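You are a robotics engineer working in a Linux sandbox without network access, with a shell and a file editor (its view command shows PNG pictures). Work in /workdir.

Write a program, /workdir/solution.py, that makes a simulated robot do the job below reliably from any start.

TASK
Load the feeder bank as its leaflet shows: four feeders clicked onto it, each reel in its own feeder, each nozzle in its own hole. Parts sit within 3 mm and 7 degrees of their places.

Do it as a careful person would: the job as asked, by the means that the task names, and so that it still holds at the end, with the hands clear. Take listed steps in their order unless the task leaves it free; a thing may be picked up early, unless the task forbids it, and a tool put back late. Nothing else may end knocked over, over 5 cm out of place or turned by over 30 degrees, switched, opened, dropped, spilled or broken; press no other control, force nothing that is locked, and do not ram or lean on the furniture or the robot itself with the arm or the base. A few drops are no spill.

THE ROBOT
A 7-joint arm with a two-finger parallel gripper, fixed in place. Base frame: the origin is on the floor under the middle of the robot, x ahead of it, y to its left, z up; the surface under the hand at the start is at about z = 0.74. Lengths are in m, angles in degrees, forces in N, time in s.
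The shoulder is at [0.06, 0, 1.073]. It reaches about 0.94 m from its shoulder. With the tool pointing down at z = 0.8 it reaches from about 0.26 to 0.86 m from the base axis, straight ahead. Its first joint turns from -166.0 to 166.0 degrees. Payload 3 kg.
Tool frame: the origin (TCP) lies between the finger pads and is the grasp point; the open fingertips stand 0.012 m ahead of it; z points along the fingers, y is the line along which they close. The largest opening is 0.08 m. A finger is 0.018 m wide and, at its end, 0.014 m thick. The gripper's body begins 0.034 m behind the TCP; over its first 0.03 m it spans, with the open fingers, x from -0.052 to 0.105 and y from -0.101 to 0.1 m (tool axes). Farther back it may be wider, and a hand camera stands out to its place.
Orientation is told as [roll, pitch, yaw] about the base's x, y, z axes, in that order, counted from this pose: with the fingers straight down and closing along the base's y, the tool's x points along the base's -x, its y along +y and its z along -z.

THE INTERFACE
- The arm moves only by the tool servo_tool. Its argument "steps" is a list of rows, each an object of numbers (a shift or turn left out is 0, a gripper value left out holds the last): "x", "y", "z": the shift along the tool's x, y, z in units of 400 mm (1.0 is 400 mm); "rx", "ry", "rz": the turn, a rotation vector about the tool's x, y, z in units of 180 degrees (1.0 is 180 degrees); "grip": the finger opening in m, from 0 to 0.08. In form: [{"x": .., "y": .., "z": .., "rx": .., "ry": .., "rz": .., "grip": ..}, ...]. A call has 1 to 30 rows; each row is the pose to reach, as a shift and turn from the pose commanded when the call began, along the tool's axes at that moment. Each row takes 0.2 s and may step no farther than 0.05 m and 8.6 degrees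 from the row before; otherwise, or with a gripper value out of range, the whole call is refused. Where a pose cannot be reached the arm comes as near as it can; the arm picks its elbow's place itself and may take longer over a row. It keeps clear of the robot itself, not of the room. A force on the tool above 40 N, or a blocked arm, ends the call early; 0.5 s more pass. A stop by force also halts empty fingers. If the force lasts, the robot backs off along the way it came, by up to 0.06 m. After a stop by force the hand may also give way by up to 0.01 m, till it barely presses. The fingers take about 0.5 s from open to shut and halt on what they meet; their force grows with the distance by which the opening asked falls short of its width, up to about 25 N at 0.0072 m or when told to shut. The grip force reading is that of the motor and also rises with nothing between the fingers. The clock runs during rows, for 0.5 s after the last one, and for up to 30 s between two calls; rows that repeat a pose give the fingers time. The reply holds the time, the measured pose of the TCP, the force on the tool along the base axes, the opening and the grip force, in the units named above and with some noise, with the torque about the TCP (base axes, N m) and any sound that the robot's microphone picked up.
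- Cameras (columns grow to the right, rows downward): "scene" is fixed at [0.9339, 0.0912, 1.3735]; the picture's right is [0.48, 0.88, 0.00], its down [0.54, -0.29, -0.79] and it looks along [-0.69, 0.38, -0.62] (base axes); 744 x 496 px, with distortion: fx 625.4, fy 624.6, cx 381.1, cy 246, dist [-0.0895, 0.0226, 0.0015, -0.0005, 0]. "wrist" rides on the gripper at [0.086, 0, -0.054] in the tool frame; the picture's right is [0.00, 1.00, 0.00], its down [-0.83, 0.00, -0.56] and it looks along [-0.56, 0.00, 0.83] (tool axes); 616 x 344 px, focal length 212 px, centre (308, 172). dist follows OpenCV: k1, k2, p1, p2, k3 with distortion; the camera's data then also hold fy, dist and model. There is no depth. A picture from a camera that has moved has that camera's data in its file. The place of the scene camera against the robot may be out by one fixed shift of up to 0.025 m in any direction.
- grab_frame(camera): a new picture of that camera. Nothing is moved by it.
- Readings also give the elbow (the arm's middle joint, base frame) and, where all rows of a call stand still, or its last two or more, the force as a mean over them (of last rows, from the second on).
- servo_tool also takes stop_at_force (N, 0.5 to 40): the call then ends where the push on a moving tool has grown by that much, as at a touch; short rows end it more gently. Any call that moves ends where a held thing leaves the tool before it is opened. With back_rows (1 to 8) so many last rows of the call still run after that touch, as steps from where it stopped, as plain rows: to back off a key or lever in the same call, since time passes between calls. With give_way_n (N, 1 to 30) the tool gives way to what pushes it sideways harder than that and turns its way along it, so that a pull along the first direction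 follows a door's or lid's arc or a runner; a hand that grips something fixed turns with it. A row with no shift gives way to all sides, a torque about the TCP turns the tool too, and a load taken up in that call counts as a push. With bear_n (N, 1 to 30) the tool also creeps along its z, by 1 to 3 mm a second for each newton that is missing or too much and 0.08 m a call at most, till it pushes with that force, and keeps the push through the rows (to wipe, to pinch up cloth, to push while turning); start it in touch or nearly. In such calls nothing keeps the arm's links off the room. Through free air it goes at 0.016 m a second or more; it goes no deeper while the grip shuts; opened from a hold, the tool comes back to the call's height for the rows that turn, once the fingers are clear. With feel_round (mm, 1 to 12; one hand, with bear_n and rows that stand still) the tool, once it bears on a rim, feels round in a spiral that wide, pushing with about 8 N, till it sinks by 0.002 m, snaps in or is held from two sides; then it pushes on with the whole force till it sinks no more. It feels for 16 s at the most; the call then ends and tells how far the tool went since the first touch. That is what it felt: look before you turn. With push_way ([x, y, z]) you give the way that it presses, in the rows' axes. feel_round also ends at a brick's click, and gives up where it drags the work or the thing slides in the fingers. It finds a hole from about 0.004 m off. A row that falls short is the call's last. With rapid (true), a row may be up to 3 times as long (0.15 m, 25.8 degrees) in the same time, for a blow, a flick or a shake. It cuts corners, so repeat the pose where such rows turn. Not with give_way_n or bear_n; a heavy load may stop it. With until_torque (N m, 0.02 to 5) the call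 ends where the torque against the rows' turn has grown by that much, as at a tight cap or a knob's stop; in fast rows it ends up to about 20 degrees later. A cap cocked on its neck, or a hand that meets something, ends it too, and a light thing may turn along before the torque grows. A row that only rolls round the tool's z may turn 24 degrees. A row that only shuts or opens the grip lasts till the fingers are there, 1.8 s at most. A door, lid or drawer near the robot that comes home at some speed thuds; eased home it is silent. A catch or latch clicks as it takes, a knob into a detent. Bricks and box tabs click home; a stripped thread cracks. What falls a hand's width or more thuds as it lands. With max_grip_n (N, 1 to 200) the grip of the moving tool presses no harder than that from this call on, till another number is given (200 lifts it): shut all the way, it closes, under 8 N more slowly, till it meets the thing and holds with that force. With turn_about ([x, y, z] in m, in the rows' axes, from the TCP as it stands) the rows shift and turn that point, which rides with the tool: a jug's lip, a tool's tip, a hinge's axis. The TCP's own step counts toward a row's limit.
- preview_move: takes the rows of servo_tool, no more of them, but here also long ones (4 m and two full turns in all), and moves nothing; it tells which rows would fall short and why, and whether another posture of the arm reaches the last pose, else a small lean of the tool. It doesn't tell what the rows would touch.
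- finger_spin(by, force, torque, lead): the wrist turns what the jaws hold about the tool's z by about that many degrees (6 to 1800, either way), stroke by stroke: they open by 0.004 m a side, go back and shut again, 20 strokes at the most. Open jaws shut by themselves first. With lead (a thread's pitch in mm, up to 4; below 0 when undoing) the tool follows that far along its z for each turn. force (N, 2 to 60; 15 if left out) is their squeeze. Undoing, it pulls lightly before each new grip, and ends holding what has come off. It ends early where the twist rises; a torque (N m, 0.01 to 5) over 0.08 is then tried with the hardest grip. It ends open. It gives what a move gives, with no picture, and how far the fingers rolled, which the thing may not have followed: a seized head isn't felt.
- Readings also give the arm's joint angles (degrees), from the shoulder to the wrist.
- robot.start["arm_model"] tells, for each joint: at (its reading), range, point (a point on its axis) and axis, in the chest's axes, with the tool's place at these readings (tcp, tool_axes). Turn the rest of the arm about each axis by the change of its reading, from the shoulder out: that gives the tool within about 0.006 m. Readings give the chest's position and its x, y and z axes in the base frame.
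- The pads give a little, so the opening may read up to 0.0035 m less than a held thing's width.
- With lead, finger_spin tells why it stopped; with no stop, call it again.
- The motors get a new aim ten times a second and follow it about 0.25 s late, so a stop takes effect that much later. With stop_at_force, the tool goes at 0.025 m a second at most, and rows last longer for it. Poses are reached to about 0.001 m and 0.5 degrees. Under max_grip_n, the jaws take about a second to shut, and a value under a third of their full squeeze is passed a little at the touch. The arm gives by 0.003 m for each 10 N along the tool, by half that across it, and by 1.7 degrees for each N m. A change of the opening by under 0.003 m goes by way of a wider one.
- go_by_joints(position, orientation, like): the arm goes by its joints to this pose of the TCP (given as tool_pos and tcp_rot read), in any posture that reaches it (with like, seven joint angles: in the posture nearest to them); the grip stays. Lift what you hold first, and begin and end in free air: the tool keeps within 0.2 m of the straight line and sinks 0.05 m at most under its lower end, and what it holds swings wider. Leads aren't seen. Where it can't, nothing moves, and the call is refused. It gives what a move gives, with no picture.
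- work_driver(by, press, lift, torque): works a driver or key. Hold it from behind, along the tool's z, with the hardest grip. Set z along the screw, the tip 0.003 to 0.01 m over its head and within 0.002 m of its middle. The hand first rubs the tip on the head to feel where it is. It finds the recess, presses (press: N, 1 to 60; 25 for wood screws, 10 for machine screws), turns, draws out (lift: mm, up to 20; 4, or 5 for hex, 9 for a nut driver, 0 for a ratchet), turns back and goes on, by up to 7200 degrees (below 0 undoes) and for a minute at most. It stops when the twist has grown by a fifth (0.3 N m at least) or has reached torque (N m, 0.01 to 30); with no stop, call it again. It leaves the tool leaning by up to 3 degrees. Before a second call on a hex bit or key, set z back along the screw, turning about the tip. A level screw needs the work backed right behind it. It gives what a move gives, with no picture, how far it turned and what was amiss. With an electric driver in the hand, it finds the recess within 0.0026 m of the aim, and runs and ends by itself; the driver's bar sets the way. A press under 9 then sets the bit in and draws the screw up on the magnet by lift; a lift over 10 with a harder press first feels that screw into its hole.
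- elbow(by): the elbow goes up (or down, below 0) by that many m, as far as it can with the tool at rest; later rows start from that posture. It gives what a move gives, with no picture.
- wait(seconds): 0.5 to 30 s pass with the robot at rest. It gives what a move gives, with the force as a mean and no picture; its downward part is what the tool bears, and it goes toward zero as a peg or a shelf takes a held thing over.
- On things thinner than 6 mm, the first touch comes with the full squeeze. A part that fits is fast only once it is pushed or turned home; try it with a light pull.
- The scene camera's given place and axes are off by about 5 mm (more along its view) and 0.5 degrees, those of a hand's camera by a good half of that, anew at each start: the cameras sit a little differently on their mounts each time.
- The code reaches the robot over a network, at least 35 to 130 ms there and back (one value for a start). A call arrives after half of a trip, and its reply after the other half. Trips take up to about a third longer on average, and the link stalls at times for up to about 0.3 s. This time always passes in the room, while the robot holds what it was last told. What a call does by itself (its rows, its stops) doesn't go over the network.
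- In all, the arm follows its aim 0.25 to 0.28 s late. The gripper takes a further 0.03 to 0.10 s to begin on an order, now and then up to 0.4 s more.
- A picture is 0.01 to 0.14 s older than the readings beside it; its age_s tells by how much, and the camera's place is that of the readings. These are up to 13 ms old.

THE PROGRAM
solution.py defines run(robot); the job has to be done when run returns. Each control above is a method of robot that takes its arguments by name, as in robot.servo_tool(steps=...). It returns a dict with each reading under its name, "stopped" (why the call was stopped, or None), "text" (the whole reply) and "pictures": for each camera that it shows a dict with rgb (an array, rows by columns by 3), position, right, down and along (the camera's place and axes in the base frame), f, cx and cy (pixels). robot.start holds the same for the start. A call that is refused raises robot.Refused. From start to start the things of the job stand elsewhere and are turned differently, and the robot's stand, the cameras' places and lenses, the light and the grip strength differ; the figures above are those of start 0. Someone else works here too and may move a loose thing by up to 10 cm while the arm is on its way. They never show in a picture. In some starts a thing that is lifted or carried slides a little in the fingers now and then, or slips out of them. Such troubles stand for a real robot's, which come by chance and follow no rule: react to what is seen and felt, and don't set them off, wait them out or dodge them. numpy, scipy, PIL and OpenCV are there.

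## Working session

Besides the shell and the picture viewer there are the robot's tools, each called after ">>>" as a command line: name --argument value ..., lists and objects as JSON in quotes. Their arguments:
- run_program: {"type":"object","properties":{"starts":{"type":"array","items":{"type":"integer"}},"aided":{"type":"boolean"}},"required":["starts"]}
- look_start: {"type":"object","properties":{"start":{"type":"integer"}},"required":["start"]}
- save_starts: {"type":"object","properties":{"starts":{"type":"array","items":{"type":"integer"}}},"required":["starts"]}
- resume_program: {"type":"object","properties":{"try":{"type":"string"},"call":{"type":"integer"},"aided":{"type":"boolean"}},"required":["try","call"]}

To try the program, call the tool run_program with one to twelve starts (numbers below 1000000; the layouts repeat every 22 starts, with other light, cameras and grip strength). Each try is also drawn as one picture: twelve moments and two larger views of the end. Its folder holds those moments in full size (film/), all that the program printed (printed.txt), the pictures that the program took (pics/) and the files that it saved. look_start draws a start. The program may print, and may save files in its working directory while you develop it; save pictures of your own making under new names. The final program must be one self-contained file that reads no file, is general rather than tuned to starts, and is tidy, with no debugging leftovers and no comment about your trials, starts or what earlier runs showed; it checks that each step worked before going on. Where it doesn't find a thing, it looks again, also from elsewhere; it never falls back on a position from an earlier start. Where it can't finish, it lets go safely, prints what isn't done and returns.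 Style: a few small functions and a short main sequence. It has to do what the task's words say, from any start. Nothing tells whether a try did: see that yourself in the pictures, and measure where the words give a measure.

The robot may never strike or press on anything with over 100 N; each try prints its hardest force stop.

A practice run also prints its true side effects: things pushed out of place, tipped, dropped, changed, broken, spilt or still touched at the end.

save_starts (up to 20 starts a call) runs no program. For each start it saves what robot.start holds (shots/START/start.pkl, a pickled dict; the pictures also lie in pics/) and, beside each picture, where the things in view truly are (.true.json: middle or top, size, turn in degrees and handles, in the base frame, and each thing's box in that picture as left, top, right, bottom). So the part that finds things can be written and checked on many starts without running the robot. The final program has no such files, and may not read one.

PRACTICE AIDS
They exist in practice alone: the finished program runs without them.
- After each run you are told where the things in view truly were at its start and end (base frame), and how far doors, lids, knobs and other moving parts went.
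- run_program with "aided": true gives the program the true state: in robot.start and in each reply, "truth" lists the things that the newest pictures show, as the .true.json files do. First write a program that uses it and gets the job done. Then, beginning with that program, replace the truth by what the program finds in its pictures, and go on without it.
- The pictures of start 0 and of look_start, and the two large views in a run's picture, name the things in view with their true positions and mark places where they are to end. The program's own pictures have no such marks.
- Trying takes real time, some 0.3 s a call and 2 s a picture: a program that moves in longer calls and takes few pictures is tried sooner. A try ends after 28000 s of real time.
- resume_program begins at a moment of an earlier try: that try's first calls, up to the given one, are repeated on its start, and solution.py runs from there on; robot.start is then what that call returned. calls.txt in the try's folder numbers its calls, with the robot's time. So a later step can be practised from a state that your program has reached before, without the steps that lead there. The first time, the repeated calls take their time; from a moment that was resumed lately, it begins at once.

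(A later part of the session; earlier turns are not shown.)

```bash
cd /workdir; cat dev/kin.py dev/plan.py; cat dev/trace.py dev/d4.py
```

```text
class Chain:
    """The arm's kinematics, from the model that the robot gives."""

    def __init__(self, start):
        model = start["arm_model"]
        chest = shift(*start["chest position"])
        chest[:3, :3] = np.transpose(start["chest axes"])
        self.zero = np.array(model["at"])
        self.low, self.high = np.transpose(model["range"]) + [[3], [-3]]
        self.points = np.c_[apply(chest, model["point"]), np.ones(7)]
        self.axes = np.array(model["axis"]) @ chest[:3, :3].T
        self.axes /= np.linalg.norm(self.axes, axis=1, keepdims=True)
        self.twists = np.zeros((7, 4, 4))
        self.twists[:, :3, :3] = np.cross(np.eye(3), self.axes[:, None])
        self.twists[:, :3, 3] = np.cross(self.points[:, :3], self.axes)
        self.tool = chest @ shift(*model["tcp"])
        self.tool[:3, :3] = Rotation.from_matrix(chest[:3, :3] @ np.transpose(model["tool_axes"])).as_matrix()

    def forward(self, joints):
        """The tool's pose, and a point on each joint's axis and that axis."""
        angles = np.radians(joints - self.zero)[:, None, None]
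        steps = np.eye(4) + np.sin(angles) * self.twists + (1 - np.cos(angles)) * self.twists @ self.twists
        links = np.array(list(itertools.accumulate(steps, np.matmul)))[:, :3]
        return (np.r_[links[-1], [[0, 0, 0, 1]]] @ self.tool, (links @ self.points[..., None])[..., 0],
                (links[..., :3] @ self.axes[..., None])[..., 0])

    def solve(self, goal, near=None):
        """Joint angles for a tool pose, elbow up or close to `near`; None if out of reach."""
        bearing = heading(goal[:3, 3] - self.points[0, :3])
        roll = bearing - heading(goal[:3, 1]) + 90
        middle = (self.low[6] + self.high[6]) / 2
        joints = np.array([bearing, 20, 0, 115, 0, 50, (roll - middle + 180) % 360 - 180 + middle] if near is None else near)
        for _ in range(40):
            joints = np.clip(joints, self.low, self.high)
            pose, points, axes = self.forward(joints)
            error = np.r_[(goal - pose)[:3, 3] / MM, 3 * rotvec(goal @ inv(pose))]
            if np.abs(error).max() < 0.05:
                return joints
            ease = np.array([.3, 1, .2, 1, .4, 1, 1]) * np.clip(self.slack(joints) / 15, 0.1, 1)
            slope = np.r_[np.radians(np.cross(axes, pose[:3, 3] - points)).T / MM, 3 * axes.T] * ease
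            step = ease * (slope.T @ np.linalg.solve(slope @ slope.T + 0.01 * np.eye(6), error))
            joints = joints + step / max(1, np.abs(step).max() / 25)
        return None

    def slack(self, joints):
        return np.minimum(joints - self.low, self.high - joints)

    def forearm(self, joints):
        elbow, wrist = self.forward(joints)[1][[3, 5]]
        frame = shift(*elbow)
        frame[:3, :3] = np.linalg.svd([wrist - elbow])[2].T
        length = (wrist - elbow) @ frame[:3, 0] / MM
        return frame @ box((0, length + 60 * np.sign(length)), (-70, 70), (-70, 70))

    def strain(self, joints):
        """Grows as the joints near their limits and the elbow straightens."""
        tight = np.maximum(1 - self.slack(joints) / 15, 0).sum()
        return tight + 2 * tight ** 2 + max(0, 55 - joints[3]) / 10 + abs(joints[2]) / 90


@dataclasses.dataclass
class Grasp:
    """The tool's pose in a thing's frame, the width there, how unwelcome this hold is, and the hold it swings into."""

    pose: np.ndarray
    width: float
    cost: float
    then: object = None


Move = namedtuple("Move", "cost thing grasp goal")
BACK = 0.06
HOVER = 0.05
FLIPS = (90, -90)


def across(y, z, lean, flip):
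    """The tool's pose where it grips across a thing's x axis, at y and z (mm)."""
    return shift(0, y * MM, z * MM) @ turn(x=lean) @ turn(z=flip) @ DOWN


def dip(lean):
    """How far (mm) a leaning fingertip reaches below the TCP."""
    return 13 * np.cos(np.radians(lean)) + 9 * np.sin(np.radians(abs(lean)))


def pinch(roll, skew, depth, flip):
    """A hold on a sloping reel: one fingertip reaches under the rim, askew to the reel, and the other bears on its face."""
    width = (11 + depth * np.sin(np.radians(skew))) / np.cos(np.radians(skew)) * MM
    rim = turn(z=180) @ turn(x=roll) @ shift(-0.0055, 0, 0.05) @ turn(y=skew)
    return Grasp(rim @ shift(width / 2, 0, (12 - depth) * MM) @ turn(z=flip) @ DOWN, width, 4 + skew / 12 - depth / 2, HANGING)


def askew(grasps):
    """These holds, and each with the hand tipped to either side, for a thing that rights itself as the fingers shut."""
    return grasps + [Grasp(grasp.pose @ turn(x=angle), grasp.width + abs(angle) / 2 * MM, grasp.cost + 1 + abs(angle) / 7, grasp)
                     for grasp in grasps for angle in (-28, -14, 14, 28)]


def usable(name, grasps):
    return [grasp for grasp in grasps
            if gaps([grasp.pose @ part for part in HAND + fingers(grasp.width + 3 * MM)], SHAPES[name].boxes).min() > 0.3]


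FALLEN, PROPPED = (Grasp(across(0, 14, -tilt, 90) @ shift(-0.002, 0, -0.008), 0.0155, 0) for tilt in (98, 35))
HANGING = Grasp(across(0, 57, 0, 90), 0.011, 0)
PINCHES = [pinch(*key) for key in itertools.product(range(0, 360, 15), (45, 55, 63, 70), (5, 8, 11), FLIPS)]
GRASPS = {
    "feeder": usable("feeder", askew([
        Grasp(across(y, z, lean, flip), 0.018, abs(y + 5) / 30 + abs(lean) / 30 + abs(z - 41) / 15 + (flip < 0) / 3)
        for y, z, lean, flip in itertools.product((-45, -25, -5, 15), (45, 41), (-30, -15, 0, 15, 30, 45), FLIPS)] + [
        Grasp(turn(y=180) @ across(y, -4, lean, flip), 0.018, 2 + abs(y + 5) / 30 + abs(lean) / 30)
        for y, lean, flip in itertools.product((-30, -5, 20), range(-45, 46, 15), FLIPS)]) + [
        Grasp(shift(z=0.0225) @ turn(y=90 * side) @ across(y, dip(lean) + lift - 9, lean, flip), 0.045,
              abs(y + 36) / 30 + abs(lean - 25) / 60 + lift / 4)
        for side, y, lean, lift, flip
        in itertools.product(SIDES, (-67, -36, -15, 10, 35, 62), (-15, 5, 18, 30), (1.5, 6, 10), FLIPS)]),
    "reel": askew([Grasp(turn(x=lean) @ across(0, z, 0, flip), 0.011, abs(lean) / 30 + (z - 41) / 4)
                   for lean, z, flip in itertools.product(range(-60, 61, 15), (41, 54), FLIPS)]),
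    "nozzle": [Grasp(turn(z=spin) @ across(-lean / 7, 21 + dip(lean), lean, flip), 0.008, lean / 25)
               for spin in range(0, 360, 15) for lean, flip in [(0, 90), *itertools.product((20, 40), FLIPS)]]
    + [Grasp(turn(z=spin) @ across(0, 14, -98 + lean, flip) @ shift(z=-0.0095), 0.0155, 2 + abs(lean) / 20)
       for spin, lean, flip in itertools.product((0, -9, 9), (0, -20, 20), FLIPS)]
    + [Grasp(across(0, 16, -tilt, flip) @ shift(z=-0.009), 0.032, 4) for tilt in (94, 102) for flip in (0, 180)],
}
PRESSES = {kind: [Grasp(across(y, top + 5 + dip(lean), lean, flip), 0, abs(lean) / 20)
                  for lean in (0, -15, 15, -30, 30) for flip in FLIPS] for kind, y, top in (("feeder", -5, 42), ("reel", 0, 50))}
POKES = [(lean / 20, turn(z=bearing) @ turn(y=lean) @ turn(z=roll) @ DOWN)
         for lean, roll in [(0, 0), *itertools.product((20, 40), (0, 90, 180, 270))] for bearing in range(0, 360, 45)]


def play(hand, width, others):
    """The room (m) that each open finger can leave to the thing while it keeps about as much to the others."""
    room = 0
    for spare, share in ((0.25, 1), (3.2, 1.8), (7, 4), (13, 7)):
        if gaps([hand @ part for part in fingers(width + 2 * spare * MM)], others + [TABLE_TOP]).min() < 0:
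            break
        room = share * MM
    return room


def effort(chain, pose, grasp, others):
    """How awkward it is to hold a thing at this pose; endless where the hand does not fit or cannot reach."""
    hand, solid = pose @ grasp.pose, others + [TABLE_TOP]
    body = gaps([hand @ shift(z=-back) @ part for back in (0, BACK) for part in HAND], solid).min()
    room = body > 3 and play(hand, grasp.width, others)
    joints = chain.solve(hand) if room else None
    backed = chain.solve(shift(z=0.02) @ hand @ shift(z=-BACK), joints) if joints is not None else None
    if backed is None:
        return np.inf
    wrist = gaps([chain.forearm(joints)] + [hand @ part for part in HAND[-2:]], solid, 60).min()
    if wrist < 12:
        return np.inf
    return MM / room + 10 / min(body, 30) + 30 / min(wrist, 60) - 0.97 + max(chain.strain(joints), chain.strain(backed))


def plan(scene, thing, goals, limit=12, grasps=None):
    """The cheapest move of a thing to one of the goals, which are (cost, pose); None if none is under the limit."""
    chain, others, best = scene.arm.chain, scene.bulk(thing), None
    goals = sorted(goals, key=lambda goal: goal[0])
    for grasp in sorted(grasps or GRASPS[thing.kind], key=lambda grasp: grasp.cost):
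        if not goals or grasp.cost + goals[0][0] > limit:
            break
        eye = (thing.pose @ grasp.pose @ shift(z=-BACK) @ scene.mount)[:3, 3]
        pick_cost = grasp.cost + effort(chain, thing.pose, grasp, others) + hidden(thing.middle()[None], eye, others)[0]
        for goal_cost, goal in goals:
            if pick_cost + goal_cost < limit:
                cost = pick_cost + goal_cost + effort(chain, goal, grasp.then or grasp, others)
                if cost < limit:
                    best, limit = Move(cost, thing, grasp, goal), cost - 0.15
    return best


def seats(scene, thing, place):
    """The poses in which a part fills its place; a reel is to keep its face and its turn where it can."""
    goal = scene.bank.pose @ place
    if thing.kind == "nozzle":
        return [(0, goal @ turn(z=spin)) for spin in range(0, 360, 15)]
    if thing.kind == "reel":
        facing = goal @ turn(z=180 * (thing.pose[:3, 0] @ goal[:3, 0] < 0))
        return [(flip / 60 + abs(roll) / 5, facing @ turn(z=flip) @ turn(x=roll))
                for flip in (0, 180) for roll in (0, -15, 15, -30, 30)]
    return [(0, goal)]


def stopovers(scene, thing, rest, onward):
    """Poses on free mat in which a part can wait, costed by how well it can be taken on to the onward goals."""
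    chain, others = scene.arm.chain, scene.bulk(thing)
    grasps = [grasp for grasp in GRASPS[thing.kind] if not grasp.then
              and gaps([shift(z=TABLE) @ rest @ grasp.pose @ part for part in HAND], [TABLE_TOP]).min() > 10]
    costs = [(grasp.cost + effort(chain, goal, grasp, others), grasp) for grasp in grasps for _, goal in onward[:1]]
    best = [entry for entry in sorted(costs, key=lambda entry: entry[0]) if entry[0] < np.inf][:3]
    goals = []
    for (spot_cost, spot), yaw in itertools.product(scene.free_spots(thing), range(0, 360, 30)):
        pose = shift(*spot) @ turn(z=yaw) @ rest
        if gaps(thing.boxes(pose), others).min() > 20:
            goals.append((spot_cost + min((effort(chain, pose, grasp, others) + cost - best[0][0] for cost, grasp in best),
                                          default=0), pose))
    return goals


def ledges(scene):
    """Poses beside the reel stand in which a lying nozzle's stem overhangs the stand's edge."""
    return [(0, stand.pose @ turn(z=yaw) @ shift(x, half + 0.0105, -0.016) @ SHAPES["green nozzle"].rests[1])
            for stand in scene.named("reel stand") for yaw, half in ((0, 0.093), (90, 0.068), (180, 0.093), (270, 0.068))
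            for x in (0, -0.05, 0.05)]


def holds(thing):
    return GRASPS[thing.kind] + (PINCHES if thing.kind == "reel" else [])


def takeable(chain, thing, pose, others):
    return any(grasp.cost + effort(chain, pose, grasp, others) < 8 for grasp in holds(thing) if grasp.cost < 7)


def detour(scene, thing, place):
    """A move that leaves the part upright on free mat, or failing that lying there as it lies now."""
    rests = thing.shape.rests
    for rest in (rests[0], max(rests, key=lambda rest: rest[2, :3] @ thing.pose[2, :3])):
        if move := plan(scene, thing, stopovers(scene, thing, rest, seats(scene, thing, place)), grasps=holds(thing)):
            return move
    return None


def pokes(thing, way):
    """The poses of the shut fingers just behind a part that is to be pushed one way."""
    for (cost, hand), rise, aside in itertools.product(POKES, (-4, 5, 14), (0, -6, 6)):
        lowest = apply(hand, block((-9, 9), (-14, 14), (0,)))[:, 2].min()
        tip = thing.middle() + np.cross(way, [0, 0, aside * MM]) + [0, 0, rise * MM - lowest]
        track = [shift(*tip - way * back) @ hand @ shift(z=-0.013) for back in np.arange(0, 0.12, 0.004)]
        apart = gaps([pose @ part for pose in track for part in fingers(0)], thing.boxes(), 5).reshape(len(track), -1).min(1)
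        if apart[0] < -3 and apart[-1] > 3:
            yield Grasp(inv(thing.pose) @ track[np.argmax(apart > 3)], 0, cost + rise / 10 + abs(aside) / 6)


def shove(scene, thing):
    """The shortest push toward free mat that slides a part to where it can be taken."""
    chain, others = scene.arm.chain, scene.bulk(thing)
    touch = min(gaps(thing.boxes(), others).min(), 0) - 2
    for length, angle in itertools.product((0.02, 0.04, 0.06, 0.08, 0.11, 0.15, 0.2), range(0, 360, 20)):
        way = turn(z=heading(thing.pose[:3, 1]) + angle)[:3, 0]
        track = [shift(*way * along) @ thing.pose for along in np.linspace(0, length, 8)]
        if (scene.mat_ahead(thing.middle() + way * length, way)
                and gaps([part for pose in track for part in thing.boxes(pose)], others).min() > touch
                and takeable(chain, thing, shift(*way * (length - 0.012)) @ thing.pose, others)):
            free = [poke for poke in pokes(thing, way)
                    if gaps([pose @ poke.pose @ part for pose in track for part in HAND + fingers(0)], others).min() > 1]
            if free and (move := plan(scene, thing, [(0, track[-1])], grasps=free)):
                return move
    return None


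# ---- development tracing (not part of the final program)
import pickle, time, traceback, functools
_log = open("log.txt", "w"); _st = {"t": 0, "n": 0, "truth": [], "snaps": []}
def _L(*a): print(f"{_st['n']:4d} {_st['t']:6.1f}", *a, file=_log, flush=True)
def _v(x, d=1): return "[" + " ".join(f"{v:.{d}f}" for v in np.ravel(x)) + "]"
def _p(P): return _v(P[:3, 3] * 1000) + f" yaw{heading(P[:3, 1]) - 90:.1f} up{_v(P[2, :3], 2)}"
def _true(thing):
    key = {"feeder": "tape feeder", "reel": "mini reel", "nozzle": "placer nozzle", "bank": "feeder bank"}.get(thing.kind, thing.name)
    c = apply(thing.pose, {"feeder": [0, 0, .019], "nozzle": [0, 0, .016], "bank": [0, 0, -.011]}.get(thing.kind, [0, 0, 0]))
    ts = [t for t in _st["truth"] if t["name"] == key]
    if not ts: return ""
    t = min(ts, key=lambda t: np.linalg.norm(t["centre"] - c))
    return f"TRUE{_v((t['centre'] - c) @ thing.pose[:3, :3] * 1000)} yaw{t['yaw']} tilt{t['tilt']}"
class _Spy:
    def __init__(s, r): s.r, s.start, s.Refused = r, r.start, r.Refused
    def __getattr__(s, name):
        def call(**k):
            if name == "go_by_joints" and "drop" in _st:
                _span = 1.0 if np.hypot(*(k["position"] - _st["arm"].pose[:3, 3])[:2]) < 0.04 else 2.0; _st["drop"] -= _span
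            if name == "go_by_joints" and _st.get("drop", 1) < 0:
                arm, share = _st["arm"], min(0.9, 1 + _st.pop("drop") / _span); joints = arm.joints + share * (np.array(k["like"]) - arm.joints); P = arm.chain.forward(joints)[0]
                s.r.go_by_joints(position=P[:3, 3].tolist(), orientation=Rotation.from_matrix((P @ DOWN)[:3, :3]).as_euler("xyz", degrees=True).tolist(), like=joints.tolist())
                way = (np.array(k["position"]) - P[:3, 3]) @ P[:3, :3]; way *= min(1, 0.08 / (1e-6 + np.linalg.norm(way))) / 0.4
                g = s.r.servo_tool(steps=[dict(zip("xyz", (way * j / 4).tolist()), grip=min(0.08, arm.opening + 0.012)) for j in range(1, 5)])
                _L("INJECTED DROP", arm.held.name, _v(np.array(g["tool_pos"]) * 1000, 0), re.findall("heard.*", g["text"]))
                s.r.wait(seconds=0.5); _st["n"] += 5
                s.r.servo_tool(steps=[{"grip": 0}]); return s.r.wait(seconds=0.5)
            _st["n"] += 1
            try: g = getattr(s.r, name)(**k)
            except s.Refused as e: _L("REFUSED", name, str(e)[:200]); raise
            _st["t"] = g.get("t", _st["t"])
            if name == "grab_frame":
                if "heard" in g.get("text", "") or not _st["snaps"]: _L("FRAME", list(g), re.findall("heard.*", g.get("text", "")))
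                _st["truth"] = g.get("truth", []); _st["pic"] = g["pictures"]["wrist"]; return g
            heard = re.findall("heard.*", g["text"]); F = np.linalg.norm(g["force"])
            off = np.abs(np.subtract(k["like"], g["joint angles"])).max() if "like" in k else 0
            if heard or g["stopped"] or F > 4.5 or "bear_n" in k or off > 12:
                _L("   .", name[:5], _v(np.array(g["tool_pos"]) * 1000), "F", _v(g["force"]), "w", g["gripper_width"], heard, re.sub("stopped in row (.*): the force on the tool changed by as much.*", r"touch\1", g["stopped"] or "")[:80], f"posture off {off:.0f}" if off > 12 else "")
            return g
        return call
def _wrap(owner, name, before=None, after=None):
    f = owner[name] if isinstance(owner, dict) else getattr(owner, name)
    def g(*a, **k):
        if before: before(*a, **k)
        try: r = f(*a, **k)
        except Trouble as e:
            if not hasattr(e, "told"): e.told = 1; _L("TROUBLE", name, e, [x.name for x in traceback.extract_tb(e.__traceback__) if x.name != "g"])
            raise
        if after: after(r, *a, **k)
        return r
    owner.__setitem__(name, g) if isinstance(owner, dict) else setattr(owner, name, g)
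def _move(tag):
    def f(scene, m):
        g = m.grasp.pose; H = m.thing.pose @ g; G = m.goal @ (m.grasp.then or m.grasp).pose
        _L(tag, m.thing.name, f"cost {m.cost:.1f} w{m.grasp.width * 1000:.0f} g{_v(g[:3, 3] * 1000, 0)} lean {np.degrees(np.arccos(min(1, -H[2, 2]))):.0f}/{np.degrees(np.arccos(min(1, -G[2, 2]))):.0f} to", _v(m.goal[:3, 3] * 1000, 0), f"cpu{time.process_time():.0f}")
    return f
_fit0 = fit
def fit(thing, views, *a, **k):
    P = thing.pose; r = _fit0(thing, views, *a, **k)
    if len(views) == 1:
        E = inv(P) @ thing.pose; _L("   fit", thing.name, "hand" if "frame" in k else "", f"{r:.2f}/{thing.in_view}", _v(E[:3, 3] * 1000), _v(rotvec(E)), _true(thing))
    return r
def _snapped(view, scene):
    _st["snaps"].append(dict(n=_st["n"], pic={k: v for k, v in _st["pic"].items() if k != "rgb"}, jpg=cv2.imencode(".png", _st["pic"]["rgb"])[1], hand=scene.arm.pose, opening=scene.arm.opening,
        things=[(t.name, t.pose) for t in scene.things], truth=_st["truth"], mat=scene.mat, mount=scene.mount))
def _surveyed(r, scene):
    _L("SURVEY", len(scene.views), "views; missing", scene.missing(), f"cpu{time.process_time():.0f}", *[f"{t.name[:3]}{t.kind[0]}:{t.support:.2f}" for t in scene.things])
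    odd = {str(t["centre"]): t for s in _st["snaps"][-6:] for t in s["truth"] if t["name"] in ("mini reel", "tape feeder", "placer nozzle") and t["tilt"] > 4}
    for t in odd.values(): _L("   odd", t["name"], t["centre"], t["yaw"], t["tilt"], t["foot_top_z"])
    pickle.dump(dict(things=[(t.name, t.pose) for t in scene.things], mat=scene.map.window("mat", 0, 0, 0).copy(), corner=scene.map.corner,
        start={**scene.arm.robot.start, "pictures": {"wrist": {k: v for k, v in scene.arm.robot.start["pictures"]["wrist"].items() if k != "rgb"}}}), open(f"world{_st['n']:04d}.pkl", "wb"))
_wrap(globals(), "mount", _move("MOUNT")); _wrap(globals(), "set_aside", _move("ASIDE")); _wrap(globals(), "prop_up", _move("PROP")); _wrap(globals(), "push", _move("PUSH")); _wrap(globals(), "fill"); _wrap(globals(), "free_nozzles")
_wrap(globals(), "secure", lambda s: s.arm.clicks != 4 and len(seated(s)) >= 4 and _L("SECURE clicks", s.arm.clicks, "done", len(seated(s))))
_wrap(globals(), "let_go", lambda s: _L("LET GO", s.arm.held and s.arm.held.name))
def _searched(r, scene, suspect):
    for t in scene.things:
        if t.name in CUES and (t.name == suspect.name or t.pose[2, 2] < .97) and t not in seated(scene).values(): _L("SEARCHED", t.name, f"{t.support:.2f}", _p(t.pose), _true(t), f"cpu{time.process_time():.0f}")
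def _searching(scene, suspect):
    _L("SEARCH", suspect.name, _v(suspect.pose[:3, 3] * 1000, 0), "missing", scene.missing(), [f"{t.support:.2f}" for t in scene.named(suspect.name)], f"cpu{time.process_time():.0f}")
    pickle.dump(dict(things=[(t.name, t.pose, t.support) for t in scene.things], suspect=(suspect.name, suspect.pose)), open(f"search{_st['n']:04d}.pkl", "wb"))
_wrap(Scene, "search", _searching, _searched)
_wrap(Scene, "snap", None, _snapped); _wrap(Scene, "survey", None, _surveyed)
_wrap(Scene, "calibrate", None, lambda r, s: _L("mount", _v(s.mount[:3, 3] * 1000), _v(rotvec(s.mount), 2), "bank", _p(s.bank.pose), f"{s.bank.support:.2f}"))
_run = run
_picks = Counter(); _rng = np.random.default_rng(0)
def _picked(r, scene, thing, grasp):
    _picks[thing.kind] += 1; _st["arm"] = scene.arm
    if (thing.kind, _picks[thing.kind]) in _st["drops"]: _st["drop"] = _st["drops"][thing.kind, _picks[thing.kind]]
_wrap(globals(), "pick", None, _picked); _wrap(globals(), "release", lambda *a: _st.pop("drop", 0))
def _resumed(scene, arm):
    scene.things = [Thing(n, np.array(P)) for n, P in STATE["things"]]; scene.bank = scene.named("bank")[0]
    scene.mount, scene.mat, scene.calibrated = np.array(STATE["mount"]), np.array(STATE["mat"]), True
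    arm.clicks = sum(t.kind == "feeder" for t in seated(scene).values())
def run(robot):
    global _rng
    spy = _Spy(robot); _rng = np.random.default_rng(int(sum(robot.start["pictures"]["wrist"]["rgb"][::50, ::50].sum((0, 1)))) if robot.start.get("pictures") else 0)
    _st["drops"] = drops(_rng) if "drops" in globals() else {}
    if "STATE" in globals():
        spy.start = {**STATE["start"], **robot.start, "pictures": STATE["start"]["pictures"]}; _wrap(Scene, "__init__", None, lambda r, s, a: _resumed(s, a))
    try: (experiment if "experiment" in globals() else _run)(spy)
    finally: _L("END", f"cpu{time.process_time():.0f}"); pickle.dump(_st["snaps"], open("snaps.pkl", "wb"))
def drops(rng):
    a = int(rng.integers(1, 4)); return {('feeder', a + k): rng.uniform(0.3, 4.5) for k in (0, 3, 6)}
```

```bash
cd /workdir; cat dev/scene.py dev/geo.py dev/boxes.py; sed -n '/^ 25[0-9] /,/^ 27[5-9] /p' runs/054_start112/log.txt | cut -c1-220 | head -50
```

```text
STOCK = {"bank": 1, "leaflet": 1, "feeder stand": 1, "reel stand": 1, **Counter(name for name, _ in PLACES)}
SURE = {"bank": 0.45, "leaflet": 0.46, "stand": 0.44, "feeder": 0.38, "reel": 0.42, "nozzle": 0.42}
SLOTS = {"feeder": ("feeder stand", shift()), "reel": ("reel stand", shift(y=0.031, z=0.03))}
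RING = [(0.52, -25, 0), (0.52, 0, 0), (0.52, 25, 0), (0.74, 18, 180), (0.74, 0, 180), (0.74, -18, 180)]
MOUNT = (5, 5, 8, 0.5, 0.5, 0.5)
UNSEEN = shift(z=TABLE) @ box((-1500, 1500), (-1500, 1500), (0, 280))


def overhead(radius, bearing, yaw=0):
    return turn(z=bearing) @ shift(radius, 0, TABLE + 0.33) @ turn(z=yaw) @ DOWN


def sure(thing):
    """The share of its outline that has to show for a thing to count as found."""
    return 0.52 if on_its_side(thing.shape, thing.pose) else SURE[thing.kind]


class Scene:
    """The things on the table, as the hand's camera has shown them."""

    def __init__(self, arm):
        self.arm, self.things, self.views = arm, [], []
        self.bank = self.map = self.mat = self.suspect = None
        self.calibrated = self.fresh = False
        picture = arm.robot.start["pictures"]["wrist"]
        camera = shift(*picture["position"])
        camera[:3, :3] = np.transpose([picture[axis] for axis in ("right", "down", "along")])
        self.mount = inv(arm.pose) @ camera

    def named(self, name):
        return [thing for thing in self.things if thing.name == name]

    def bulk(self, *but):
        return [part for thing in self.things if thing not in but for part in thing.boxes()]

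    def cores(self):
        return [thing.boxes()[0] for thing in self.things] + [card.boxes()[1] for card in self.named("leaflet")] + [TABLE_TOP]

    def snap(self):
        picture = self.arm.robot.grab_frame(camera="wrist")["pictures"]["wrist"]
        if self.mat is None:
            self.mat = mat_colour(picture["rgb"])
        return View(picture, self.arm.pose, self.arm.opening, self.mount, MAT * 150 if self.mat is None else self.mat)

    def look_from(self, poses, obstacles):
        """Views from those of the poses that the hand can get to."""
        for pose in poses:
            if self.arm.chain.solve(pose) is not None and gaps([pose @ part for part in HAND], obstacles).min() > 30:
                self.arm.travel(pose, obstacles)
                yield self.snap()

    def look_closely(self, point):
        """Views of a point from close by and from several sides."""
        poses = [shift(*point) @ turn(z=heading(point) + yaw) @ turn(y=pitch) @ DOWN @ shift(z=-0.18)
                 for yaw, pitch in ((180, 0), (90, 30), (-90, 30), (0, 30))]
        return self.look_from(poses, self.bulk() + [shift(z=-0.13 if self.named("leaflet") else 0) @ UNSEEN])

    def sweep(self):
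        """Looks along the table, outward from the hand's bearing, until the bank shows."""
        bearing, shape = heading(self.arm.pose[:3, 3]), SHAPES["bank"]
        poses = [overhead(radius, bearing + offset) for radius in (0.58, 0.74) for offset in (0, -35, 35, -70, 70)]
        for view in self.look_from(poses, [UNSEEN]):
            for guess in Map([view], self.arm.pose[:2, 3], 0.33).guesses(shape, shape.rests[0], 3, [TABLE_TOP]):
                bank = Thing("bank", guess)
                if fit(bank, [view], [], (20, 20, 10, 0.5, 0.5, 15)) > sure(bank):
                    return Thing("bank", level(bank.pose, shape.rests[0]))
        raise Trouble("the bank is not to be seen")

    def calibrate(self):
        """Works out how the camera sits on the hand: from the bank seen from afar, then from close by."""
        fit(self.bank, self.views, [], FLAT, 10, MOUNT)
        self.find("leaflet", [])
        self.views += itertools.islice(self.look_closely(self.bank.pose[:3, 3]), 3)
        for reach in (6, 3):
            self.calibrated = fit(self.bank, self.views, [], FLAT, reach, MOUNT) > 0.6
        if not self.calibrated:
            self.bank, self.things = None, []
            raise Trouble("the views of the bank do not agree")
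        self.mount = inv(self.views[0].hand) @ self.views[0].pose
        self.map = Map(self.views, self.bank.pose[:2, 3], 0.46)

    def slots(self, name):
        """The poses in which the bank and the stands would hold a part."""
        poses = [self.bank.pose @ place for part, place in PLACES if part == name]
        stand, place = SLOTS.get(name.split()[-1], (None, None))
        return poses + [holder.pose @ turn(z=yaw) @ shift(x * MM) @ place
                        for holder in self.named(stand) for yaw in (0, 180) for x in (-51, -17, 17, 51)]

    def leanings(self, name, suspect):
        """The poses of a part that leans over in or beside a free slot near the site of a mishap."""
        core = SHAPES[name].boxes[0]
        poses = [slot @ shift(x, 0, core[2, 3]) @ turn(y=roll * side) @ shift(z=-core[2, 3])
                 for slot in self.slots(name) if np.linalg.norm((slot - suspect.pose)[:2, 3]) < 0.15
                 for x, roll, side in itertools.product((-0.011, 0, 0.011), (15, 35, 55), SIDES)]
        return [pose for pose in poses if gaps([pose @ core], self.cores())[0] > -8]

    def accept(self, name, poses, spread, stale, doubt=1.0):
        """Takes in the best of these poses that the views bear out."""
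        candidates = [Thing(name, pose) for pose in poses if name in self.missing()]
        for thing in candidates:
            fit(thing, self.views, self.bulk() + stale, spread)
        for thing in sorted(candidates, key=lambda thing: -thing.support / sure(thing)):
            shown = thing.support > doubt * sure(thing) and thing.in_view > 20 * len(thing.shape.marks)
            sunk = thing.kind == "reel" and gaps(thing.boxes(), [TABLE_TOP]).min() < -5
            if shown and not sunk and gaps(thing.boxes()[:1], self.cores())[0] > -4 and name in self.missing():
                self.things.append(thing)

    def find(self, name, before, thorough=True):
        """Looks for the things of one name: in the slots and where they were; if thorough, on all level ground too."""
        shape, part = SHAPES[name], name in dict(PLACES)
        spread, former = FREE if part else FLAT, [thing.pose for thing in before if thing.name == name]
        stale = [bulk for thing in before if thing.name != name and not self.named(thing.name) for bulk in thing.boxes()]
        self.accept(name, self.slots(name), FLAT, stale, 0.8)
        self.accept(name, former, spread, stale, 1.25)
        for height in (0, 0.022, 0.013, 0.066) if part else (0,):
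            if thorough and name in self.missing():
                guesses = [self.map.guesses(shape, shift(z=height) @ rest, 6, self.cores()) for rest in shape.rests]
                self.accept(name, sum(guesses, former), spread, stale)
        if thorough:
            self.accept(name, former, spread, stale, 0.8)

    def search(self, suspect):
        """Looks closely round the site of a mishap, where parts may now lie in any pose."""
        site = suspect.pose[:2, 3] * min(1, 0.75 / np.hypot(*suspect.pose[:2, 3]))
        self.views += self.look_closely([*site, TABLE + 0.025])
        trust = {thing: fit(thing, self.views, self.bulk(thing), FLAT, 3) / sure(thing) for thing in self.named(suspect.name)}
        doubtful = sorted(trust, key=trust.get)[:1]
        self.things = [thing for thing in self.things if thing not in doubtful]
        for name in CUES:
            if name in self.missing():
                poses = Hunt(name, self.views, self.cores()).guesses(Map(self.views, suspect.pose[:2, 3], 0.18), self.bulk())
                poses += [thing.pose for thing in doubtful if thing.name == name]
                for guesses, doubt in ((poses, 1.15), (self.leanings(name, suspect), 1.05), (poses, 0.85)):
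                    self.accept(name, guesses, FREE, [], doubt)

    def missing(self):
        return [name for name, count in STOCK.items() if len(self.named(name)) < count]

    def survey(self):
        """Finds all things afresh, and looks again from elsewhere while any is missing."""
        self.arm.grip(0.08)
        self.bank, self.fresh = self.bank or self.sweep(), True
        before, self.things, self.views = self.things or [self.bank], [], []
        for twist in (0, 70, -70):
            poses = [overhead(radius, heading(self.bank.middle()) + offset, yaw + twist) for radius, offset, yaw in RING]
            self.views += self.look_from(poses, [UNSEEN])
            self.map = Map(self.views, self.bank.pose[:2, 3], 0.46)
            if not self.calibrated:
                self.calibrate()
            for thorough, name in itertools.product((False, True), self.missing()):
                self.find(name, before, thorough)
                self.bank = (self.named("bank") or [self.bank])[0]
            if self.suspect and twist == 0:
                self.search(self.suspect)
            if not self.missing():
                return

    def confirm(self, thing, view, slack=0.005):
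        """Fits a thing anew in a close view, which has to show it about where it was thought to be."""
        seen = Thing(thing.name, thing.pose)
        fit(seen, [view], self.bulk(thing), (3, 3, 0.3, 0.1, 0.1, 3), 5)
        if seen.in_view < 12:
            return thing.pose
        if seen.support < 0.65 * sure(thing) or np.linalg.norm(seen.middle() - thing.middle()) > slack:
            raise Trouble(f"the {thing.name} is not where it should be")
        return seen.pose

    def mat_ahead(self, point, way):
        """Whether the mat shows anywhere farther along a way, so that the table does not end at this point."""
        mat = self.map.window("mat", 0, 0, 0)
        cells = (point + np.outer(np.arange(0.05, 0.25, 0.01), way) - self.map.corner)[:, :2] / Map.CELL
        return (mat[tuple(np.clip(cells, 0, len(mat) - 1).astype(int).T)] > 0.5).sum() > 1

    def free_spots(self, thing):
        """The roomiest points on the mat within easy reach, each with a cost."""
        mat = (self.map.window("mat", 0, 0, 0) > 0.5).astype("u1")
        room = cv2.distanceTransform(mat, cv2.DIST_L2, 5) * Map.CELL / MM
        cells = np.argwhere(room[::10, ::10] > 25) * 10
        points = self.map.corner + np.c_[cells, 0 * cells[:, 0]] * Map.CELL
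        apart = gaps([shift(*point) @ box((-1, 1), (-1, 1), (0, 150)) for point in points], self.bulk(thing), 200)
        costs = 60 / np.clip(np.minimum(apart, room[tuple(cells.T)]), 1, 120) + 60 / np.clip(apart, 1, 200)
        costs += 30 * (np.hypot(*points.T[:2]) - 0.58) ** 2
        spots = []
        for k in np.argsort(costs):
            if all(np.linalg.norm(points[k] - other) > 0.05 for _, other in spots):
                spots.append((costs[k], points[k]))
        return spots[:8]
import contextlib
import copy
import dataclasses
import itertools
import re
import warnings
from collections import Counter, namedtuple

import cv2
import numpy as np
from scipy import ndimage
from scipy.spatial.transform import Rotation

MM = 0.001
TABLE = 0.74


def shift(x=0.0, y=0.0, z=0.0):
    pose = np.eye(4)
    pose[:3, 3] = x, y, z
    return pose


def turn(x=0.0, y=0.0, z=0.0):
    """The turn by a rotation vector in degrees."""
    pose = np.eye(4)
    pose[:3, :3] = cv2.Rodrigues(np.radians([float(x), float(y), float(z)]))[0]
    return pose


def inv(pose):
    return np.linalg.inv(pose)


def apply(pose, points):
    return np.asarray(points) @ pose[:3, :3].T + pose[:3, 3]


def rotvec(pose):
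    return np.degrees(cv2.Rodrigues(pose[:3, :3])[0][:, 0])


def heading(vector):
    return np.degrees(np.arctan2(vector[1], vector[0]))


def level(pose, rest):
    """The pose set flat on the table, resting in a given way."""
    return shift(*pose[:2, 3], TABLE) @ turn(z=heading(pose[:3, 0])) @ rest


DOWN = turn(y=180)


def box(x, y, z):
    """A box between the given limits (mm), as a pose whose axes are as long as its half sides."""
    limits = np.array([x, y, z], float) * MM
    return shift(*limits.mean(1)) @ np.diag([*np.ptp(limits, axis=1) / 2, 1])


def gaps(these, those, exact=30):
    """How far (mm) each of these boxes stays from the nearest of those; only a lower bound beyond `exact`."""
    a, b = np.array(these)[:, None, :3], np.array(those)[None, :, :3]
    apart = (np.abs(a[..., 3] - b[..., 3]) - np.abs(a[..., :3]).sum(-1) - np.abs(b[..., :3]).sum(-1)).max(-1)
    i, j = np.nonzero(apart < exact * MM)
    a, b = a[i, 0].swapaxes(1, 2), b[0, j].swapaxes(1, 2)
    sides = np.concatenate([a[:, :3], b[:, :3]], 1)
    axes = np.concatenate([sides, np.cross(a[:, :3, None], b[:, None, :3]).reshape(-1, 9, 3)], 1)
    axes /= np.linalg.norm(axes, axis=2, keepdims=True) + 1e-15
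    spans = np.abs(axes @ sides.swapaxes(1, 2)).sum(2)
    apart[i, j] = np.where(spans > 1e-4, np.abs(axes @ (b - a)[:, 3, :, None])[..., 0] - spans, -1).max(1)
    return apart.min(1) / MM


TABLE_TOP = shift(z=TABLE) @ box((-1500, 1500), (-1500, 1500), (-500, 0))
HAND = [box((-24, 24), (-101, 101), (-65, -34)), box((-32, 32), (-105, 105), (-150, -65)),
        box((-52, -24), (-19, 19), (-80, -34)), box((66, 106), (-17, 17), (-80, -35)),
        box((24, 80), (-8, 8), (-105, -58)), box((-55, 55), (-60, 60), (-200, -100)),
        box((-70, 70), (-70, 70), (-290, -170))]


def fingers(opening):
    half = opening / MM / 2
    return [box((-9, 9), (side * half, side * (half + thick)), length)
            for side in (-1, 1) for thick, length in ((14, (-8, 13)), (19, (-18, -8)), (27, (-34, -18)))]
```

```bash
cd /workdir; awk '$1>=240 && $1<=275' runs/054_start112/log.txt | cut -c1-200; awk '$1>=310 && $1<=312' runs/054_start112/log.txt | cut -c1-200; ls runs/054_start112; cat t59.py; cat t68.py | head -40
```

```text
 260  370.2    . servo [299.2 343.5 852.5] F [1.1 -0.5 -0.7] w 0.0461 [] touch15 
 268  376.6    fit feeder  0.37/204 [0.8 0.1 0.6] [-0.0 1.3 0.0] TRUE[-1.2 -0.1 0.4] yaw179.0 tilt90
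 268  376.6 MOUNT feeder cost 3.7 w18 g[0 -45 41] lean 90/0 to [362 492 761] cpu80
 269  378.5 TROUBLE pick the hand cannot be raised ['pick', 'travel', 'raised']
 269  378.5 LET GO None
 310  448.0 SEARCHED feeder 0.53 [226.0 534.6 752.6] yaw-5.8 up[-0.00 -0.00 1.00] TRUE[-1.1 0.3 0.4] yaw-5.0 tilt0 cpu144
 310  448.0 SEARCHED feeder 0.52 [192.5 537.6 752.6] yaw-5.6 up[-0.00 0.00 1.00] TRUE[-0.5 0.3 0.4] yaw-5.0 tilt0 cpu144
 310  448.0 SEARCHED feeder 0.40 [310.6 365.4 815.8] yaw-48.5 up[-0.00 -1.00 -0.00] TRUE[0.2 -0.2 0.4] yaw179.0 tilt90 cpu144
 310  448.0 SURVEY 10 views; missing [] cpu144 banb:0.88 leal:0.84 fees:0.71 rees:0.70 feef:0.53 feef:0.53 feef:0.52 whir:0.59 blur:0.68 yelr:0.70 redr:0.62 gren:0.66 oran:0.80 feef:0.40
 310  448.0    odd tape feeder [0.31, 0.346, 0.816] 179.0 90 [0.74, 0.892]
 310  448.0 MOUNT feeder cost 4.0 w18 g[0 -45 45] lean 90/0 to [362 492 761] cpu145
 311  479.5 TROUBLE pick the hand cannot be raised ['pick', 'travel', 'raised']
 311  479.5 LET GO None
calls.txt
film
film.png
log.txt
pics
printed.txt
search0204.pkl
search0290.pkl
search0330.pkl
snaps.pkl
solution.py
world0036.pkl
world0223.pkl
world0310.pkl
world0350.pkl
from t9 import *
for k in sys.argv[1:]: dry(f'v/d{k}.pkl')
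from dat import *
def setup(run,n):
    S=snaps(run); d=pickle.load(open(f'runs/{run}/search{n:04d}.pkl','rb'))
    m=[int(l.split()[0]) for l in open(f'runs/{run}/log.txt') if ('SEARCHED' in l or 'SURVEY' in l) and int(l.split()[0])>=n]
    ring=[s for k,s in S.items() if k<=n][-6:]; close=[s for k,s in S.items() if n<k<=m[0] and s['hand'][2,3]<1.0][:4]
    sc=Scene.__new__(Scene); sc.things=[]
    for nm,P,sup in d['things']: t=Thing(nm,P); t.support=sup; sc.things.append(t)
    sc.bank=sc.named('bank')[0]; sc.views=[sview(s) for s in ring+close]
    return sc,Thing(*d['suspect'])
def d(t): return f"{t.name} {t.middle()*1000} up{t.pose[2,:3]} s{t.support:.2f}/{t.in_view}"
if __name__=='__main__':
    sc,su=setup(sys.argv[1],int(sys.argv[2]))
    for t in sc.things:
        if t.kind==su.kind:
            print(d(t)); a=copy.copy(t); fit(a,sc.views,sc.bulk(t),FLAT,3); print('   ',d(a)); a=copy.copy(t); fit(a,sc.views,sc.bulk(t),FREE,8); print('   ',d(a))
    w=min(sc.named(su.name),key=lambda t:t.support/sure(t),default=None); sc.things=[t for t in sc.things if t is not w]
    H=Hunt(su.name,sc.views,sc.cores()); A=Map(sc.views,su.pose[:2,3],.18)
    for ch,size,place,count in H.cues.blobs:
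        for p in A.blobs(ch,size,sc.bulk()+[TABLE_TOP])[:count]:
            t=Thing(su.name,H.around(p,size,place)); fit(t,sc.views,sc.bulk(),FREE); print(ch,p*1000,d(t),gaps(t.boxes()[:1],sc.cores()))
```

```bash
cd /workdir; awk '$1>=225 && $1<=410' runs/054_start113/log.txt | cut -c1-220
```

```text
 232  321.4 INJECTED DROP feeder [594 71 900] []
 237  321.4 TROUBLE mount the feeder is not between the fingers ['mount', 'bring', 'travel', 'jump', 'note']
 237  321.4 LET GO None
 256  353.6 SEARCH feeder [597 75 859] missing ['feeder'] ['0.56', '0.55', '0.52'] cpu105
 275  406.1 SEARCHED feeder 0.62 [405.3 174.1 752.0] yaw-49.6 up[-0.04 -0.02 1.00] TRUE[1.1 0.2 1.1] yaw-50.0 tilt0 cpu160
 312  510.8 SURVEY 22 views; missing ['feeder'] cpu301 banb:0.79 leal:0.81 fees:0.70 rees:0.64 feef:0.63 feef:0.59 whir:0.68 blur:0.77 yelr:0.76 redr:0.80 gren:0.84 oran:0.86 feef:0.62
 312  510.8    odd tape feeder [0.596, 0.07, 0.781] -46.0 52 [0.757, 0.805]
 312  510.8 MOUNT feeder cost 0.9 w18 g[0 -5 45] lean 3/0 to [596 75 762] cpu301
 317  547.9    fit feeder  0.71/274 [-0.3 -0.0 0.1] [0.0 0.0 -0.2] TRUE[1.4 0.2 0.9] yaw-50.0 tilt0
 328  559.7 TROUBLE mount the feeder is not between the fingers ['mount', 'bring', 'travel', 'creep', 'jump', 'note']
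 328  559.7 LET GO None
 329  560.6    . servo [402.3 169.9 900.7] F [0.0 0.1 0.7] w 0.0 ['heard: thud'] stopped in row 2: the held thing left the tool; the commanded pose is now the me 
 349  585.0 SEARCH feeder [404 174 854] missing ['feeder'] ['0.57', '0.56'] cpu325
 406  730.8 SURVEY 22 views; missing ['feeder'] cpu471 banb:0.77 leal:0.84 fees:0.64 rees:0.62 feef:0.57 whir:0.69 blur:0.78 yelr:0.74 redr:0.76 gren:0.86 oran:0.87 feef:0.55
 406  730.8    odd tape feeder [-0.28, 0.897, 0.009] -147.0 90 [0.0, 0.018]
 406  730.8    odd tape feeder [0.596, 0.07, 0.781] -46.0 52 [0.757, 0.805]
 406  730.8 TROUBLE fill no feeder can be taken to its place ['fill']
 406  730.8 LET GO None
```

```bash
cd /workdir; awk '$1>=316 && $1<=331' runs/054_start113/calls.txt | cut -c1-260; cat runs/054_start113/printed.txt | cut -c1-400; ls runs/054_start113/film
```

```text
316 547.9 s go_by_joints
317 547.9 s grab_frame
318 549.0 s go_by_joints
319 549.8 s go_by_joints
320 550.7 s go_by_joints
321 551.5 s go_by_joints
322 552.3 s go_by_joints
323 553.2 s go_by_joints
324 554.0 s go_by_joints
325 555.6 s servo_tool
326 557.6 s servo_tool
327 558.7 s go_by_joints
328 559.7 s go_by_joints
329 560.6 s servo_tool
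330 561.7 s go_by_joints
331 563.2 s go_by_joints
Looking again: the feeder is not between the fingers.
Looking again: the feeder is not between the fingers.
Looking again: the feeder is not between the fingers.
Looking again: no feeder can be taken to its place.
Looking again: the feeder is not between the fingers.
Not in place: feeder, feeder, white reel, blue reel, yellow reel, red reel, green nozzle, orange nozzle.
00_0s.png
01_36s.png
02_72s.png
03_105s.png
04_133s.png
05_222s.png
06_276s.png
07_437s.png
08_573s.png
09_862s.png
10_1040s.png
11_1217s.png
```

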